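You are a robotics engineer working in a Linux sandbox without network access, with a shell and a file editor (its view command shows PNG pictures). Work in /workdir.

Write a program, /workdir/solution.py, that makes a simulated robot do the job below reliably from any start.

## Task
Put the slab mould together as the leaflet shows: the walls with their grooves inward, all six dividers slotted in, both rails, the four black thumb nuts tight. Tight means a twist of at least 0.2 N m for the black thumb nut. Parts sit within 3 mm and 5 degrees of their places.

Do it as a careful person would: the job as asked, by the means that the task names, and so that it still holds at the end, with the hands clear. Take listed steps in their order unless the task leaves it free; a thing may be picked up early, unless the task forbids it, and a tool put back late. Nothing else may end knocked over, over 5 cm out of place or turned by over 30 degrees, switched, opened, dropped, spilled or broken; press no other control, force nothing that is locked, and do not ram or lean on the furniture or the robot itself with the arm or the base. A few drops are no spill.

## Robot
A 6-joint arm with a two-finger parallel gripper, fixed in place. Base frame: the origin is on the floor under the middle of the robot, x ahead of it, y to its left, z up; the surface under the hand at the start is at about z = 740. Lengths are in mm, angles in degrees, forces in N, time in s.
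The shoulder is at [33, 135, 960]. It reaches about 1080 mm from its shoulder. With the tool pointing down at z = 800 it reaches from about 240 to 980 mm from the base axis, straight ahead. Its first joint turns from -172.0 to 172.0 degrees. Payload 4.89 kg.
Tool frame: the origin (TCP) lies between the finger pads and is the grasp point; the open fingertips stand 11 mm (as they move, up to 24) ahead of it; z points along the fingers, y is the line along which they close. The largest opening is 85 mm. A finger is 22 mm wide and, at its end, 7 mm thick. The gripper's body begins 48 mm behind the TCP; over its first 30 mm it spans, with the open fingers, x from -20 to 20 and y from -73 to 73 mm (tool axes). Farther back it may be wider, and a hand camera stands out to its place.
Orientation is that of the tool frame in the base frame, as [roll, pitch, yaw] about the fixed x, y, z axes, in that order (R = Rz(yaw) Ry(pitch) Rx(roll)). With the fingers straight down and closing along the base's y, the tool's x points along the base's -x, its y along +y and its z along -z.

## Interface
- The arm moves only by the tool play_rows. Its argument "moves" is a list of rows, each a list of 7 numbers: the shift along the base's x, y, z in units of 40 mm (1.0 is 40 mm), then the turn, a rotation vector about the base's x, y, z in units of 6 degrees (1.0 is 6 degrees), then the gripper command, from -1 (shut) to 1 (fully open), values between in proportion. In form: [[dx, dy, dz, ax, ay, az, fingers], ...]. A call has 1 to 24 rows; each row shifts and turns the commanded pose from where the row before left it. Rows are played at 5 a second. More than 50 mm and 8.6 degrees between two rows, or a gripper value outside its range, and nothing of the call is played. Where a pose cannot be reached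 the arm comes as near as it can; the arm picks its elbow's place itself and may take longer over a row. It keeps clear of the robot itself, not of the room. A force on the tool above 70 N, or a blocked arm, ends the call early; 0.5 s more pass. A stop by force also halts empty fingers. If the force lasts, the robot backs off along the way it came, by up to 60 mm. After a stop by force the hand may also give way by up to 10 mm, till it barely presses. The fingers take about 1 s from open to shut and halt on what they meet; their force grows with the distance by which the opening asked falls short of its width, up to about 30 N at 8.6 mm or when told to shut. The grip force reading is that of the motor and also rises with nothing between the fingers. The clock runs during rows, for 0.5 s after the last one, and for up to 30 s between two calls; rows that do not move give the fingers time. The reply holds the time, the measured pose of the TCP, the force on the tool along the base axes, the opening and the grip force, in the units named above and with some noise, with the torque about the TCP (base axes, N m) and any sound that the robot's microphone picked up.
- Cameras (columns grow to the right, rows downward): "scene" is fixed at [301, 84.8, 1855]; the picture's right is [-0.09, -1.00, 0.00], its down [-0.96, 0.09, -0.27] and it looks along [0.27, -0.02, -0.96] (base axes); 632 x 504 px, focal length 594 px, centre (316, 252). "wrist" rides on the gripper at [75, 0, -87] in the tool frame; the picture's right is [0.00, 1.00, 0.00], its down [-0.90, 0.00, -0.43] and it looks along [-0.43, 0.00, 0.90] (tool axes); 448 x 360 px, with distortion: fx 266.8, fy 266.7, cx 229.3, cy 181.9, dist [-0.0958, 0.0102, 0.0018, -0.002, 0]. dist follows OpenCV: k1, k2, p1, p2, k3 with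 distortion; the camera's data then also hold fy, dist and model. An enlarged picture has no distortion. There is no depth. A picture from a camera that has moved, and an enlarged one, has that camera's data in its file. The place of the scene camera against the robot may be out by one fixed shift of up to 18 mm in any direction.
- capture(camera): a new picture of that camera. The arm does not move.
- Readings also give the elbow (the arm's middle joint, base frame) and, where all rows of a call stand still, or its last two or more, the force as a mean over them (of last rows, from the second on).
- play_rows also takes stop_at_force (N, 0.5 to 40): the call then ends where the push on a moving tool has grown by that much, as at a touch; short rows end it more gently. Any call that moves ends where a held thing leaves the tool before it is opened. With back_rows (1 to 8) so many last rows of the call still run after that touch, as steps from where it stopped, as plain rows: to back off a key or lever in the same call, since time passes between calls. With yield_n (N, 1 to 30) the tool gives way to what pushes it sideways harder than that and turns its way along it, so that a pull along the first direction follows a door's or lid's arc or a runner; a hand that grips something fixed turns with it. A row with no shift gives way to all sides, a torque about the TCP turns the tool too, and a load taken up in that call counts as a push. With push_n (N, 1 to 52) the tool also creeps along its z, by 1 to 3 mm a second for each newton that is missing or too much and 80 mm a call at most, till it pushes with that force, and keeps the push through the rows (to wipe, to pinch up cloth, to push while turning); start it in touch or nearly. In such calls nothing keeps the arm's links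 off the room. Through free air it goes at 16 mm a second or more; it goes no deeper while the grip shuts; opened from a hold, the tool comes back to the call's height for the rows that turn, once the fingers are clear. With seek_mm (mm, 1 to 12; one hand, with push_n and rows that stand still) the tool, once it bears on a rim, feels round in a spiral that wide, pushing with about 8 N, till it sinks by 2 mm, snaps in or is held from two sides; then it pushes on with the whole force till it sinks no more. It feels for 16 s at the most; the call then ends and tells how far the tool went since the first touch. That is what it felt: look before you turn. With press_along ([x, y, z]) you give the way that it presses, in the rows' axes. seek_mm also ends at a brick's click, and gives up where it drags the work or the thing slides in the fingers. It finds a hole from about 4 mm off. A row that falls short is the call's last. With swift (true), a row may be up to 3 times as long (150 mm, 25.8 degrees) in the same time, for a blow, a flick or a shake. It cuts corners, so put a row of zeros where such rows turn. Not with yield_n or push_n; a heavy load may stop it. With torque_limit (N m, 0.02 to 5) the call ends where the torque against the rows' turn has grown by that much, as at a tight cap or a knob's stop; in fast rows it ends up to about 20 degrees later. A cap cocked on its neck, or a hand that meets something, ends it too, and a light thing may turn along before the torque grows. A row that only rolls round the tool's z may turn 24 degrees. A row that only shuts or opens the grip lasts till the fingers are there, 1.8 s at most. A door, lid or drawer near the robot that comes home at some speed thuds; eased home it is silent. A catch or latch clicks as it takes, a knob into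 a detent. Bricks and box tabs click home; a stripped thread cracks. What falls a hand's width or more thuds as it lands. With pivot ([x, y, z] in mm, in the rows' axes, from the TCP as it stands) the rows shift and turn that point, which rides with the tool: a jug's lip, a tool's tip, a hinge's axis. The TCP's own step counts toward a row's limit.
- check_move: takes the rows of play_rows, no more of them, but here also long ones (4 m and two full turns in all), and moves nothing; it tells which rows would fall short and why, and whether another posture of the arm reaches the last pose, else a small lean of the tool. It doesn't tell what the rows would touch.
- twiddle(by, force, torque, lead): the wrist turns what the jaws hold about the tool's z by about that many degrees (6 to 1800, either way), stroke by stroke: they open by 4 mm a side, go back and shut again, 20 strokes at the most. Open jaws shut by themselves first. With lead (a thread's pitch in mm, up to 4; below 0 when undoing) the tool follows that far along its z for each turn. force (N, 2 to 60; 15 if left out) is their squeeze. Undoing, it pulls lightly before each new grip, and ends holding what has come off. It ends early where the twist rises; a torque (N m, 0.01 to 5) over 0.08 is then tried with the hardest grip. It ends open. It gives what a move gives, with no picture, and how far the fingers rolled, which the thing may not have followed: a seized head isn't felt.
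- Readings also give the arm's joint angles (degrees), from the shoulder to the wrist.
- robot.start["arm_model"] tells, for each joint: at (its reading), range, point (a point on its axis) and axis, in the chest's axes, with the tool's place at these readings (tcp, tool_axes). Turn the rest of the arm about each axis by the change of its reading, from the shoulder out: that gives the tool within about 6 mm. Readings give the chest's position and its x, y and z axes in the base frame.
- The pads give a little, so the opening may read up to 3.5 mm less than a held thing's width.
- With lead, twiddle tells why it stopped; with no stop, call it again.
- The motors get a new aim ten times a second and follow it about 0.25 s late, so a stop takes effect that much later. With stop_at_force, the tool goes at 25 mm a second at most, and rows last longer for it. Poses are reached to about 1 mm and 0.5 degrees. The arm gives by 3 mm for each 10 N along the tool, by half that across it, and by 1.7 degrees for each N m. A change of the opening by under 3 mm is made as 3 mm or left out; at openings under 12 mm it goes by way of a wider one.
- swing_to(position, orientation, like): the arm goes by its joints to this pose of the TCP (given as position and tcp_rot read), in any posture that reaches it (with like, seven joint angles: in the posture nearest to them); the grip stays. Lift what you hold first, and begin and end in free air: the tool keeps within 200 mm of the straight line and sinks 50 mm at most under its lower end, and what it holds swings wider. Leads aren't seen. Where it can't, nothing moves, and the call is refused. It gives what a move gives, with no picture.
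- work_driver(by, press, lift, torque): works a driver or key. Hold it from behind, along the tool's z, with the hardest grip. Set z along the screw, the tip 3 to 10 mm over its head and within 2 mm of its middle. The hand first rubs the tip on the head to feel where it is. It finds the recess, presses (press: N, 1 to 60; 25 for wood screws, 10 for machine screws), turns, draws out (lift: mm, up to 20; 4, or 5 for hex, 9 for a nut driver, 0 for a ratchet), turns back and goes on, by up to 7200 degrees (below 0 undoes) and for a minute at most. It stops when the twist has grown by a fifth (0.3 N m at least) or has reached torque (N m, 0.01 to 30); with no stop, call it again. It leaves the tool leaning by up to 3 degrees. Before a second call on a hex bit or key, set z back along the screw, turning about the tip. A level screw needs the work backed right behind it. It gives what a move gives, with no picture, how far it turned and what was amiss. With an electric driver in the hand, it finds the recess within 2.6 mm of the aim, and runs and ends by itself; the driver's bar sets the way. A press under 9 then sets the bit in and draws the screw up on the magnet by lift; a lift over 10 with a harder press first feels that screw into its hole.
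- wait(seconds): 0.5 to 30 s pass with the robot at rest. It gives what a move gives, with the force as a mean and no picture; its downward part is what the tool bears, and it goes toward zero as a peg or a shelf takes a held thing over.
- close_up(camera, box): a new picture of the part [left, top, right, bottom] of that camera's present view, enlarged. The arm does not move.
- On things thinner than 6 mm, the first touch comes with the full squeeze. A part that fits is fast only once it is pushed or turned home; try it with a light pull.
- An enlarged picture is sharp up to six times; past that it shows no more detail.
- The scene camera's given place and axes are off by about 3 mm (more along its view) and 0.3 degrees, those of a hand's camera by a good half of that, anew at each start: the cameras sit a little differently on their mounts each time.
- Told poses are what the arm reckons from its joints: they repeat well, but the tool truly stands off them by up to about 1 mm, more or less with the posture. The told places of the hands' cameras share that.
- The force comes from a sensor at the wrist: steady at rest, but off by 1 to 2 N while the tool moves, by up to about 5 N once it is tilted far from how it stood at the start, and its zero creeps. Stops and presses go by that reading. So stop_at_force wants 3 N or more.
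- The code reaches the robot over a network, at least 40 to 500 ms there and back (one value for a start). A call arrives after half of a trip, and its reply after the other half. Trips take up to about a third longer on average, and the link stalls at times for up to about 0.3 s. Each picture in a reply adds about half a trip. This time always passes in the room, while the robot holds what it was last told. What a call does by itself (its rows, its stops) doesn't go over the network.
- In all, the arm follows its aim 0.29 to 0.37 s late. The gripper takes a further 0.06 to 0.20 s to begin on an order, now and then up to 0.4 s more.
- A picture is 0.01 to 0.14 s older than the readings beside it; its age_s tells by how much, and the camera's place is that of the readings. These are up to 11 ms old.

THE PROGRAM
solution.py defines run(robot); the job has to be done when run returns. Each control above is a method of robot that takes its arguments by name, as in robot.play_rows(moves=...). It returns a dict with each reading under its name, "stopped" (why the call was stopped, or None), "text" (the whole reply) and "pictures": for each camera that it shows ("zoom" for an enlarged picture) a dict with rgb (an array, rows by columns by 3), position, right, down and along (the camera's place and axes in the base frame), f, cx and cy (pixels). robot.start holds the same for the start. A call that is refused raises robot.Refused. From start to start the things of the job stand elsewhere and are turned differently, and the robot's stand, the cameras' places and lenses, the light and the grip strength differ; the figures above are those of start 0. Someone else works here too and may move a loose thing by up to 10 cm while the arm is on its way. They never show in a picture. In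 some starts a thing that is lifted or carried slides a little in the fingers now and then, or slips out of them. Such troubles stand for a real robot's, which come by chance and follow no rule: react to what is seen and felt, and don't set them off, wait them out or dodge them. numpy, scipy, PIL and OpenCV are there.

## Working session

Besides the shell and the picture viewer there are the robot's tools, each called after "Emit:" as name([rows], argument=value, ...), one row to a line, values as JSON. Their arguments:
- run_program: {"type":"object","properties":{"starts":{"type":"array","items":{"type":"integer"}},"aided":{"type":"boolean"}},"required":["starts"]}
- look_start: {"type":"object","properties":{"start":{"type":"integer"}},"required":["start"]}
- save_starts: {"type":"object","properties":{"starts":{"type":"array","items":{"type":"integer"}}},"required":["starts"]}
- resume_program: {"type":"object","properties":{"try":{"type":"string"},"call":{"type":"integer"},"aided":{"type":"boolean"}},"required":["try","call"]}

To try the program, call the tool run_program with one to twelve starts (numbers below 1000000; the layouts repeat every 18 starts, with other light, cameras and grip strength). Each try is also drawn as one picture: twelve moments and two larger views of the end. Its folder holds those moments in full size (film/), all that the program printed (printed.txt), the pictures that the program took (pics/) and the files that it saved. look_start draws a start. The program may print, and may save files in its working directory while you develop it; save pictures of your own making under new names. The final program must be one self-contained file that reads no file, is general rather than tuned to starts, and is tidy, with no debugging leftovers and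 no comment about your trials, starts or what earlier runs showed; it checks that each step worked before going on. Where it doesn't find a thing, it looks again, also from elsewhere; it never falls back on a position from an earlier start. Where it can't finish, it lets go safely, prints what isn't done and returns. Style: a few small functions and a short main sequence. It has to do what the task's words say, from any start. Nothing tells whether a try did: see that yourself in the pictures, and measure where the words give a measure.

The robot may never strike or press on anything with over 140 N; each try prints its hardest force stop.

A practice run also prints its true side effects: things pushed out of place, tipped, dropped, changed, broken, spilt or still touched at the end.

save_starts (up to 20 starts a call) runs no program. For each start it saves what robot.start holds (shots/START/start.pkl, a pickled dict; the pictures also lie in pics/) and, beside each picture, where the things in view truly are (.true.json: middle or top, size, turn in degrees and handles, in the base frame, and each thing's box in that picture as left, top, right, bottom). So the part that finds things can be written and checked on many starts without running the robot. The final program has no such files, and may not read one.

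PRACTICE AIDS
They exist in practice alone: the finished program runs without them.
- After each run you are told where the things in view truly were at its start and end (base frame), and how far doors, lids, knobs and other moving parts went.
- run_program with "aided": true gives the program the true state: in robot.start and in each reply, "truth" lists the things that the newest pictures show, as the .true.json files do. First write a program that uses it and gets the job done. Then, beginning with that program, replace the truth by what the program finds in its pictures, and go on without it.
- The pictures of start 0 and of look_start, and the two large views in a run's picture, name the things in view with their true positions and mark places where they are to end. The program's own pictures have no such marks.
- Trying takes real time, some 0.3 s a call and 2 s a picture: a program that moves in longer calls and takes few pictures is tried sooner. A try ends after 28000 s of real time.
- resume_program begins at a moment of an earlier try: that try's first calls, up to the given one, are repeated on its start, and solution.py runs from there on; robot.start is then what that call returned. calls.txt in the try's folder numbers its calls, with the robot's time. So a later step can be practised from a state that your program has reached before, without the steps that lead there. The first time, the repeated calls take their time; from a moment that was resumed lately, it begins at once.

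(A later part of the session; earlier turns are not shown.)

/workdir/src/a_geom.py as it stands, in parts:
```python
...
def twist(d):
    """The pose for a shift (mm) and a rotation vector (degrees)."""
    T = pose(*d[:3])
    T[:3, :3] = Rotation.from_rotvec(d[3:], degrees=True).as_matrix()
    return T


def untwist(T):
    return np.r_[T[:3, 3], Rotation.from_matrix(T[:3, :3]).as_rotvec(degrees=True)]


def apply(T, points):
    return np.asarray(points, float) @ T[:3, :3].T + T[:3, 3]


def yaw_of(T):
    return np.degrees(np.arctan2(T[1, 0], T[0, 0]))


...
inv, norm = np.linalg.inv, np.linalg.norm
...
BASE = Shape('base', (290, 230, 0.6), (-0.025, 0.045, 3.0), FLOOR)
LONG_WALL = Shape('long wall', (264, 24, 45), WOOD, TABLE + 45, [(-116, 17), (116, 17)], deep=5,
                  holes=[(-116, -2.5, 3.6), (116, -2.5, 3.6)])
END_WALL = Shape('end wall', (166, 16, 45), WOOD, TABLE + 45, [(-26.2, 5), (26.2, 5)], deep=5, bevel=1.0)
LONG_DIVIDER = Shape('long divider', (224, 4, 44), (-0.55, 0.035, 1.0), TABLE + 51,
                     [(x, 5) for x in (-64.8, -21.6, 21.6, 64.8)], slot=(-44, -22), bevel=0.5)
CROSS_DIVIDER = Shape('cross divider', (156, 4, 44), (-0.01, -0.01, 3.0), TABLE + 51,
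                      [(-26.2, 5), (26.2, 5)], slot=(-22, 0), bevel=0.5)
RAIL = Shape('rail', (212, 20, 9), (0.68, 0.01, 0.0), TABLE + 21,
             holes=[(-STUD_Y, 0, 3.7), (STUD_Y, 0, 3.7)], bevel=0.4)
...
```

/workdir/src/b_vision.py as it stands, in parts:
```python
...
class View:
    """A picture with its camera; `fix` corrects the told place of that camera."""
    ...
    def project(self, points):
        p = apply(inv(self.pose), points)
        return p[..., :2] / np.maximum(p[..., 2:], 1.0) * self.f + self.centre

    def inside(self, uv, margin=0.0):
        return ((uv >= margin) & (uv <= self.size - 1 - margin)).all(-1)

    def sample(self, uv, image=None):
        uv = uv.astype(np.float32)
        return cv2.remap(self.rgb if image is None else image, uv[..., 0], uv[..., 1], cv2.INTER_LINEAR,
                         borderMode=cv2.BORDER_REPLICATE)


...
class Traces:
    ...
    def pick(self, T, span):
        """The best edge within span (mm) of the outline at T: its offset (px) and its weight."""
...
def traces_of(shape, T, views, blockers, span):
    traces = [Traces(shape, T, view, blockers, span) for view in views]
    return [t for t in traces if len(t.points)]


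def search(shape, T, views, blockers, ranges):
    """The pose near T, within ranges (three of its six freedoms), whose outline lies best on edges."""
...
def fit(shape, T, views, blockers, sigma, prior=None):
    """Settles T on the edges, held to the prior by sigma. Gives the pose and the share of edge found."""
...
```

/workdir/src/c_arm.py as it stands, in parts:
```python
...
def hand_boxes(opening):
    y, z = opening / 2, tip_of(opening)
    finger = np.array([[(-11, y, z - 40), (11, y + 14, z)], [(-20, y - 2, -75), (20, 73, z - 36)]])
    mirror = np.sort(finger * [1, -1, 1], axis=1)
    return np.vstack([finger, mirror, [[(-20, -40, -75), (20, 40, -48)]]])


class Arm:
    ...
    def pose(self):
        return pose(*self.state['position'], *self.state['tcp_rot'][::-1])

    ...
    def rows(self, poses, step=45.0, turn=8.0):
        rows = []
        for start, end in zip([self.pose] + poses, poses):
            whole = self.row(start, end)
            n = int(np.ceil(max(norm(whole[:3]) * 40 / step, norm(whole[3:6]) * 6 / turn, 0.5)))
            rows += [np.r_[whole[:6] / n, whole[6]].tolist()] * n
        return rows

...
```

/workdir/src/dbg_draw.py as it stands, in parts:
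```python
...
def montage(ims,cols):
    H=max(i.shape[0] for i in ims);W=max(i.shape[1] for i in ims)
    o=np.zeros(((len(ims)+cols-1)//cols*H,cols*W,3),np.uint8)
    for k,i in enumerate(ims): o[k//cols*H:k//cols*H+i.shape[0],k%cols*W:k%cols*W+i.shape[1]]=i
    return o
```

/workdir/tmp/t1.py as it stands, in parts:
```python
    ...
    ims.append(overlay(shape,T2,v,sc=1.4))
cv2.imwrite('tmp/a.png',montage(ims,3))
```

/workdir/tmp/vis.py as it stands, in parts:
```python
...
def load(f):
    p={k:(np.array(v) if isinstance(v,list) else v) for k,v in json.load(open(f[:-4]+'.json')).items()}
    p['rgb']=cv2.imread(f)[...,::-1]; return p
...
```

Emit:
run_program(starts=[4], aided=true)

```text
start 4: the program ran to its end; ended at 207 s after 207 calls; force stops 0; side effects: none; picture: runs/009_start4/film.png
truly, at the start (base frame, mm): slab mould base middle [578.0, -226.0, 784.0], turned -92.0 degrees; long wall middle [345.0, -136.0, 762.0], turned 62.0 degrees; end wall middle [435.0, -542.0, 762.0], turned -122.0 degrees; long divider middle [661.0, -527.0, 769.0], turned -91.0 degrees; clamp rail middle [587.0, 142.0, 756.0], turned -94.0 degrees; long wall middle [391.0, 137.0, 762.0], turned 170.0 degrees; end wall middle [851.0, -522.0, 762.0], turned 138.0 degrees; long divider middle [695.0, -528.0, 769.0], turned -91.0 degrees; clamp rail middle [641.0, 138.0, 756.0], turned -94.0 degrees; cross divider middle [525.0, -526.0, 769.0], turned -91.0 degrees; cross divider middle [559.0, -526.0, 769.0], turned -91.0 degrees; cross divider middle [593.0, -527.0, 769.0], turned -91.0 degrees; cross divider middle [627.0, -527.0, 769.0], turned -91.0 degrees; black thumb nut middle [732.0, 139.0, 748.0], turned -111.0 degrees; black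 thumb nut middle [820.0, 63.0, 748.0], turned -93.0 degrees; black thumb nut middle [608.0, 1.0, 748.0], turned -11.0 degrees
truly, at the end (base frame, mm): slab mould base middle [578.0, -226.0, 784.0], turned -92.0 degrees; long wall middle [345.0, -136.0, 762.0], turned 62.0 degrees; end wall middle [435.0, -542.0, 762.0], turned -122.0 degrees; long divider middle [661.0, -527.0, 769.0], turned -91.0 degrees; clamp rail middle [587.0, 142.0, 756.0], turned -94.0 degrees; long wall middle [391.0, 137.0, 762.0], turned 170.0 degrees; end wall middle [851.0, -522.0, 762.0], turned 138.0 degrees; long divider middle [695.0, -528.0, 769.0], turned -91.0 degrees; clamp rail middle [641.0, 138.0, 756.0], turned -94.0 degrees; cross divider middle [525.0, -526.0, 769.0], turned -91.0 degrees; cross divider middle [559.0, -526.0, 769.0], turned -91.0 degrees; cross divider middle [593.0, -527.0, 769.0], turned -91.0 degrees; cross divider middle [627.0, -527.0, 769.0], turned -91.0 degrees; black thumb nut middle [732.0, 139.0, 748.0], turned -111.0 degrees; black thumb nut middle [820.0, 63.0, 748.0], turned -93.0 degrees; black thumb nut middle [608.0, 1.0, 748.0], turned -11.0 degrees
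```

```bash
cd /workdir && cat > tmp/ba.py <<'E'
import sys,time,pickle
from scipy.optimize import least_squares
for f in ('a_geom','b_vision','c_arm','dbg_draw'): exec(open(f'src/{f}.py').read())
np.set_printoptions(precision=3,suppress=True,linewidth=200)
D=pickle.load(open('runs/009_start4/metro.pkl','rb'))
def mk(v,fix=np.eye(4)):
    o=View.__new__(View); o.rgb=v[0].astype(np.float32); o.grey=D['grey']; o.told=v[1]; o.pose=v[1]@fix; o.f=v[2]; o.centre=v[3].copy(); o.size=np.array(o.rgb.shape[1::-1]); return o
def matches(shape,shot,fix=np.eye(4),rng=6,T0=None):
    vs=[mk(v,fix) for v in shot['views']]; bl=[(hand_boxes(85),shot['tool'])]
    T=search(shape,shot['T'] if T0 is None else T0,vs,bl,[rng,rng,0,0,0,1.5]); T,sh=fit(shape,T,vs,bl,[5,5,5,1,1,3]);T,sh=fit(shape,T,vs,bl,[5,5,5,1,1,3])
    M=[]
    for t in traces_of(shape,T,vs,bl,1.5):
        at,w=t.pick(T,0.5); k=(w>0.5)&(abs(at)<np.maximum(0.8/t.mm,1.5))
        M.append(dict(v=t.view,rows=t.rows[k],uv=(t.uv+at[:,None]*t.normal)[k],n=t.normal[k],mm=t.mm[k]))
    return T,sh,M
def res(m,T,fix,P=None,off=(0,0)):
    v=m['v']; p=apply(inv(v.told@fix)@T,m['rows'][:,:3] if P is None else P)
    return (((p[:,:2]/p[:,2:]*v.f+v.centre+off)-m['uv'])*m['n']).sum(1)*m['mm']
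if __name__=='__main__':
    print(untwist(D['mount']))
    S=[]
    for s in D['base']:
        T,sh,M=matches(BASE,s); S.append(M); print(untwist(inv(s['T'])@T),sh,len(M))
    T0=D['base'][0]['T']
    for mode in (0,1,2):
        def f(x):
            sc=np.array([1+x[12]/290,1+x[13]/230,1]) if mode else 1
            return np.concatenate([res(m,T0@twist(x[6:12]),twist(x[:6]),m['rows'][:,:3]*sc,x[14:16]*(mode>1)) for M in S for m in M]+[x[12:]*1e-3])
        r=least_squares(f,np.zeros(16),loss='soft_l1',f_scale=0.15); x=r.x
        print(mode,'fix',x[:6],'base',x[6:12],'dims',x[12:],'rms',np.sqrt(np.mean(r.fun**2)))
        if mode==1: FIX=twist(x[:6]); pickle.dump((FIX,T0@twist(x[6:12])),open('tmp/fix4.pkl','wb'))
    for s in D['base']:
        T,sh,M=matches(BASE,s,FIX); print(untwist(inv(s['T'])@T),sh)
E
python3 tmp/ba.py
```

```text
[ 74.      0.3   -87.7   -20.111 -20.078  88.432]
[-1.088  4.097  1.53   0.142  0.063 -0.218] 0.9772079772079773 4
[-2.947  0.613  1.54   0.109  0.122 -0.228] 0.9809885931558935 4
[ 2.502  1.633  1.525  0.161 -0.024 -0.251] 0.9810606060606061 4
[ 0.396 -2.01   1.34   0.069  0.062 -0.23 ] 0.98005698005698 4
[-1.306 -1.792  1.511  0.048  0.067 -0.229] 0.9727891156462585 4
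[-1.442 -1.736  1.478  0.067  0.09  -0.237] 0.9692832764505119 4
[-1.281 -1.652  1.51   0.061  0.087 -0.244] 0.9659863945578231 4
[ 3.238  1.274  2.222  0.17  -0.007 -0.219] 0.9702602230483272 4
0 fix [ 1.969 -1.429 -3.504  0.031 -0.683  1.208] base [-0.297  1.056  3.971  0.142  0.078 -1.608] dims [0. 0. 0. 0.] rms 0.12450177976120894
1 fix [ 2.034 -1.968 -0.946  0.032 -0.706  1.25 ] base [-0.3    1.054  3.952  0.155  0.068 -1.657] dims [-2.29  -1.794  0.     0.   ] rms 0.1226161569882812
2 fix [ 2.171 -2.213 -0.992  0.122 -0.709  1.275] base [-0.294  1.042  4.431  0.173  0.066 -1.684] dims [-2.499 -1.921  0.263 -1.802] rms 0.11623834841891705
[-0.533  1.719  1.491  0.114 -0.035 -1.65 ] 0.9772079772079773
[-0.579  1.071  1.501  0.207  0.092 -1.66 ] 0.9809885931558935
[ 0.113  1.139  1.488  0.063  0.005 -1.684] 0.9810606060606061
[-0.191  0.346  1.313  0.096  0.165 -1.662] 0.98005698005698
[-0.512  0.505  1.482  0.125  0.139 -1.662] 0.9727891156462585
[-0.623  0.559  1.45   0.144  0.163 -1.669] 0.9692832764505119
[-0.461  0.666  1.483  0.138  0.158 -1.676] 0.9659863945578231
[ 0.943  0.751  1.581  0.437  0.026 -1.629] 0.9703703703703703
```

```bash
cd /workdir && cat > tmp/ba2.py <<'E'
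exec(open('tmp/ba.py').read().split("if __name__")[0])
S=[];shots=D['base']+D['stud']
for s in shots:
    T,sh,M=matches(BASE,s); S.append(M)
T0=D['base'][0]['T']
N=len(S)
for mode in (0,1,2):
    def f(x):
        sc=np.array([1+x[12]/290,1+x[13]/230,1]) if mode else 1
        e=x[16:].reshape(N,6)
        return np.concatenate([res(m,T0@twist(x[6:12])@twist(e[i]),twist(x[:6]),m['rows'][:,:3]*sc,x[14:16]*(mode>1))[::2] for i,M in enumerate(S) for m in M]+[x[12:16]*1e-3,(e/[.15,.15,.15,.02,.02,.02]).ravel()*0.15])
    r=least_squares(f,np.zeros(16+6*N),max_nfev=6); x=r.x
    print(mode,'fix',x[:6],'base',x[6:12],'dims',x[12:16],'rms',np.sqrt(np.mean(r.fun**2)),'cost',r.cost)
    if mode==0:
        FIX=twist(x[:6]); E=x[16:].reshape(N,6); B=T0@twist(x[6:12]); pickle.dump((FIX,B,E),open('tmp/fix4.pkl','wb'))
        for s,e in zip(shots,E): print(s['tool'][:3,3].round(),round(yaw_of(s['tool'])),e)
E
python3 tmp/ba2.py
```

```text
0 fix [-0.593 -1.051 -3.398  0.078  0.059 -0.165] base [-0.19   0.874  4.031  0.137  0.063 -0.063] dims [ 0.  0. -0. -0.] rms 0.07618721928324346 cost 7.290442431933958
[ 578. -226.  995.] -180 [-0.296  0.344 -0.022 -0.023 -0.003  0.018]
[ 578. -226.  995.] -92 [ 0.159  0.188  0.034  0.002 -0.     0.008]
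[ 578. -226.  995.] 88 [-0.155  0.268 -0.005  0.007 -0.004 -0.018]
[ 578. -226.  995.] 0 [ 0.011 -0.05  -0.168  0.005  0.006  0.006]
[ 578. -227.  982.] -33 [-0.027  0.001 -0.01  -0.002  0.002  0.015]
[ 577. -227.  982.] -33 [-0.198  0.073 -0.047  0.006 -0.001  0.004]
[ 577. -228.  982.] -33 [-0.022  0.144 -0.024 -0.003  0.006 -0.001]
[ 580. -164.  987.] 88 [ 0.006 -0.074 -0.094 -0.007  0.002  0.008]
[ 732. -346.  878.] -180 [ 0.013 -0.148 -0.022 -0.001 -0.001  0.002]
[ 676. -345.  878.] -180 [-0.067 -0.105 -0.054 -0.001 -0.007  0.012]
[ 666. -356.  878.] 90 [ 0.072 -0.013 -0.021  0.001  0.003 -0.019]
[ 741. -113.  878.] -180 [-0.093 -0.226 -0.023 -0.001  0.002 -0.009]
[ 686. -114.  878.] -180 [ 0.216 -0.191 -0.115 -0.003  0.002 -0.01 ]
[ 676. -124.  879.] 90 [ 0.319 -0.202 -0.095  0.005 -0.001  0.008]
[ 545. -338.  877.] 180 [-0.162 -0.133  0.297  0.008 -0.009  0.001]
[ 491. -338.  878.] 180 [-0.031  0.164  0.031  0.001 -0.001 -0.016]
[ 480. -348.  878.] 90 [-0.076 -0.056  0.132  0.001 -0.005  0.007]
[ 556. -106.  878.] 180 [ 0.166 -0.146  0.082  0.     0.    -0.005]
[ 500. -106.  878.] -180 [-0.232  0.058  0.115  0.008  0.009 -0.001]
[ 490. -118.  878.] 90 [ 0.396  0.105  0.01  -0.004 -0.001 -0.01 ]
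1 fix [-0.572 -1.154 -2.997  0.078  0.056 -0.166] base [-0.199  0.884  3.945  0.132  0.061 -0.063] dims [-0.288 -0.263  0.    -0.   ] rms 0.07528475769589328 cost 7.118750195109681
2 fix [-0.53  -1.181 -3.223  0.092  0.064 -0.167] base [-0.198  0.879  4.221  0.133  0.061 -0.063] dims [-0.302 -0.254  0.188 -0.439] rms 0.07323763150810776 cost 6.736870840160227
```

```bash
cd /workdir && cat > tmp/ba3.py <<'E'
exec(open('tmp/ba.py').read().split("if __name__")[0])
FIX,B,E=pickle.load(open('tmp/fix4.pkl','rb'))
def orth(v,T,w,h,s,grid=1):
    a,b=np.meshgrid((np.arange(int(w*s))-w*s/2)/s,-(np.arange(int(h*s))-h*s/2)/s)
    X=apply(T,np.stack([a,b,0*a],-1)); uv=v.project(X)
    o=np.clip(v.sample(uv),0,255).astype(np.uint8)[...,::-1].copy(); o[~v.inside(uv)]=0
    return o
def grid(o,s,g):
    h,w=o.shape[:2]
    for k in range(-50,51):
        x=int(round(w/2+k*g*s)); y=int(round(h/2+k*g*s)); c=(0,0,255) if k==0 else (0,255,255)
        for kk in range(-50,51):
            yy=int(round(h/2+kk*g*s))
            if 0<=x<w and 0<=yy<h: o[yy,x]=(0,0,255) if k==0 or kk==0 else (0,255,255); 
    return o
if __name__=='__main__':
    ims=[]
    for s,e in zip(D['stud'],E[8:]):
        sx,sy=s['s']; v=mk(s['views'][0],FIX)
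        o=orth(v,B@twist(e)@pose(116*sx,93*sy,70),12,12,25); 
        cv2.circle(o,(150,150),50,(0,0,255),1); cv2.putText(o,str(s['s']),(3,15),0,.5,(0,0,255))
        ims.append(grid(o,25,1))
    cv2.imwrite('tmp/a.png',montage(ims,6))
    for name,shape in (('lw',LONG_WALL),('ew',END_WALL),('ld',LONG_DIVIDER),('cd',CROSS_DIVIDER),('rail',RAIL)):
        for s in D[name]:
            T,sh,M=matches(shape,s,FIX,3); print(name,untwist(inv(s['T'])@T),round(sh,2),len(M))
E
python3 tmp/ba3.py
```

```text
lw [-0.774  0.609 -0.719 -0.042  0.114 -0.477] 1.0 3
lw [-1.055  0.698 -0.669  0.175  0.104 -0.469] 0.99 3
lw [-1.143  0.853 -0.559  0.221  0.103 -0.439] 0.99 3
lw [-0.578  0.572 -0.735  0.164  0.252 -0.464] 1.0 3
lw [-0.703  0.998 -0.758 -0.039  0.308 -0.473] 0.95 3
ew [ 0.278 -0.309 -0.191 -0.891 -0.721 -0.341] 0.9 3
ew [ 0.295 -0.413 -0.002 -0.345 -0.577 -0.255] 0.85 3
ew [ 0.376 -0.117  0.022 -0.413 -0.529 -0.196] 0.84 3
ew [ 0.709 -0.543  0.25   0.349 -0.336 -0.415] 0.94 3
ew [ 0.869 -0.628 -0.377 -0.106  0.134 -0.289] 0.93 3
ld [-0.878  0.751 -1.611 -0.113 -0.816  0.437] 0.94 3
ld [ 0.081  0.586 -0.621  0.302  0.04   0.428] 0.74 3
ld [ 0.231  0.653 -0.762  0.395  0.13   0.504] 0.72 3
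ld [ 0.06   0.969 -2.485  0.653 -0.28   0.444] 0.95 3
ld [-0.429  0.66  -1.197  0.185 -1.05   0.625] 0.68 3
cd [-0.321  0.577 -1.306  0.037  0.059  0.441] 1.0 3
cd [-0.965  0.583 -0.796  0.241 -0.559  0.219] 0.81 3
cd [-1.617  0.423 -0.417  0.406 -0.959 -0.118] 0.8 3
cd [ 0.143  0.578 -1.567  0.484  0.117  0.425] 1.0 3
cd [-0.162  0.385 -2.216  0.259 -0.207  0.526] 0.71 3
rail [-0.521  1.448 -0.518  0.002 -0.249 -0.298] 0.93 3
rail [-0.123  1.206 -0.443  1.203 -0.08  -0.319] 0.92 3
rail [-0.007  1.236 -0.583  0.164 -0.054 -0.345] 0.9 3
rail [-0.036  1.418 -1.927 -0.198 -0.955 -0.279] 0.89 3
rail [-1.323  0.513 -4.784 -3.303 -3.286  0.329] 0.78 3
```

View /workdir/tmp/a.png

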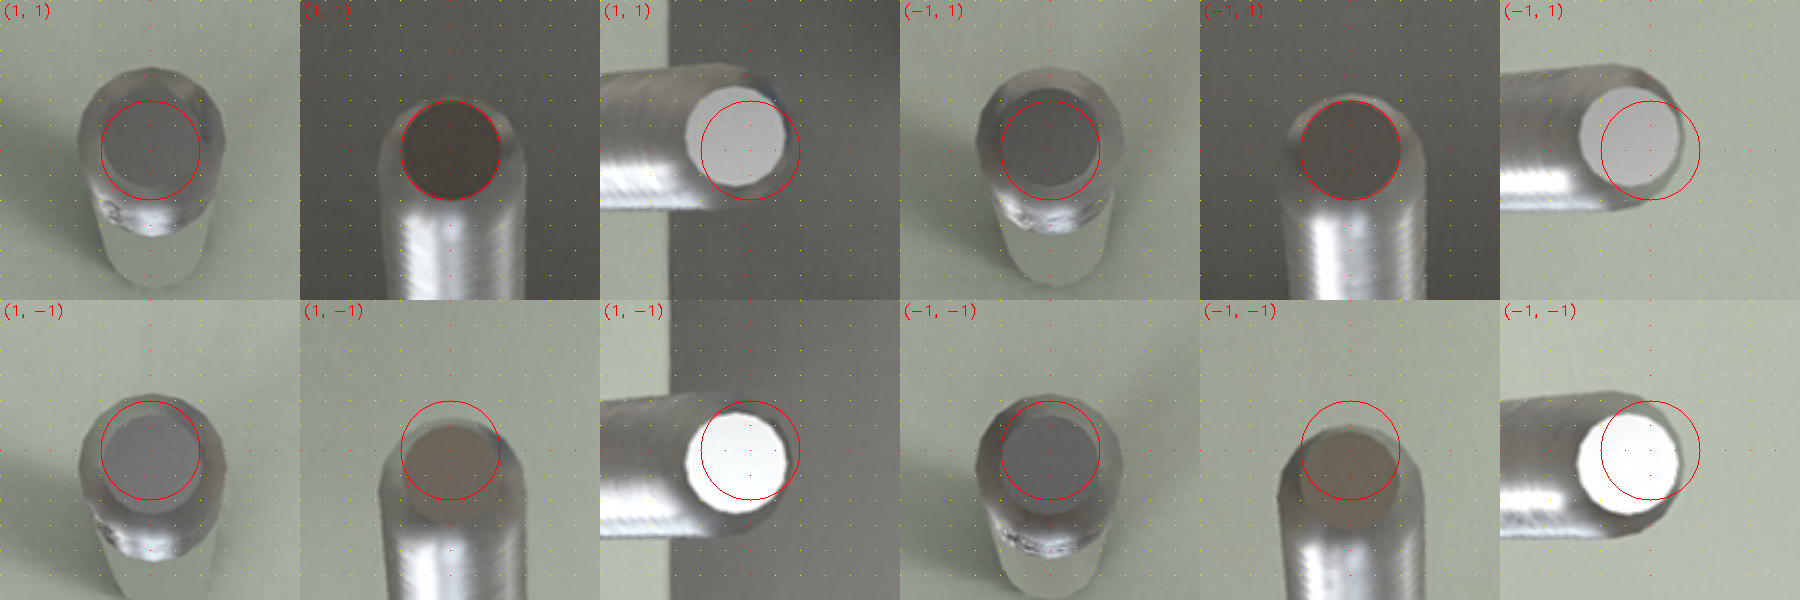

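```bash
cd /workdir && cat > tmp/ba4.py <<'E'
exec(open('tmp/ba3.py').read().split("if __name__=='__main__':\n    ims")[0])
def mosaic(vs,T,w,h,s):
    o=None
    for v in vs:
        q=orth(v,T,w,h,s)
        o=q if o is None else np.where(o.any(-1,keepdims=True),o,q)
    return o
rowsim=[]
for name,shape,spots in (('lw',LONG_WALL,(-118,118)),('ew',END_WALL,(-75,-26,26,75)),('ld',LONG_DIVIDER,(-104,-65,-21.6,21.6,65,104)),('cd',CROSS_DIVIDER,(-70,-26,26,70)),('rail',RAIL,(-94,94))):
    s=D[name][0]
    vs=[mk(v,FIX) for v in s['views']]; bl=[(hand_boxes(85),s['tool'])]
    P=s['T']@pose(z=-0.6)
    T=search(shape,P,vs,bl,[3,3,0,0,0,1]); T,sh=fit(shape,T,vs,bl,[5,5,.05,.02,.02,3]);T,sh=fit(shape,T,vs,bl,[5,5,.05,.02,.02,3])
    w=1800/len(spots)/(15 if name!='ld' else 20); sc=15 if name!='ld' else 20
    rowsim.append(np.hstack([grid(mosaic(vs,T@pose(x),w,shape.size[1]+3,sc),sc,1) for x in spots])[:,:1790])
    if name in('ld','cd'):
        s=D[name][2]; vs=[mk(v,FIX) for v in s['views']]
        side=np.sign(apply(inv(T),vs[0].pose[:3,3])[1])
        rowsim.append(np.hstack([grid(mosaic(vs,T@pose(x,2*side,-22,0,0,90),1800/len(spots)/6,50,6),6,2) for x in spots])[:,:1790])
cv2.imwrite('tmp/a.png',np.vstack(rowsim))
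E
python3 tmp/ba4.py
```

```text
(no output)
```

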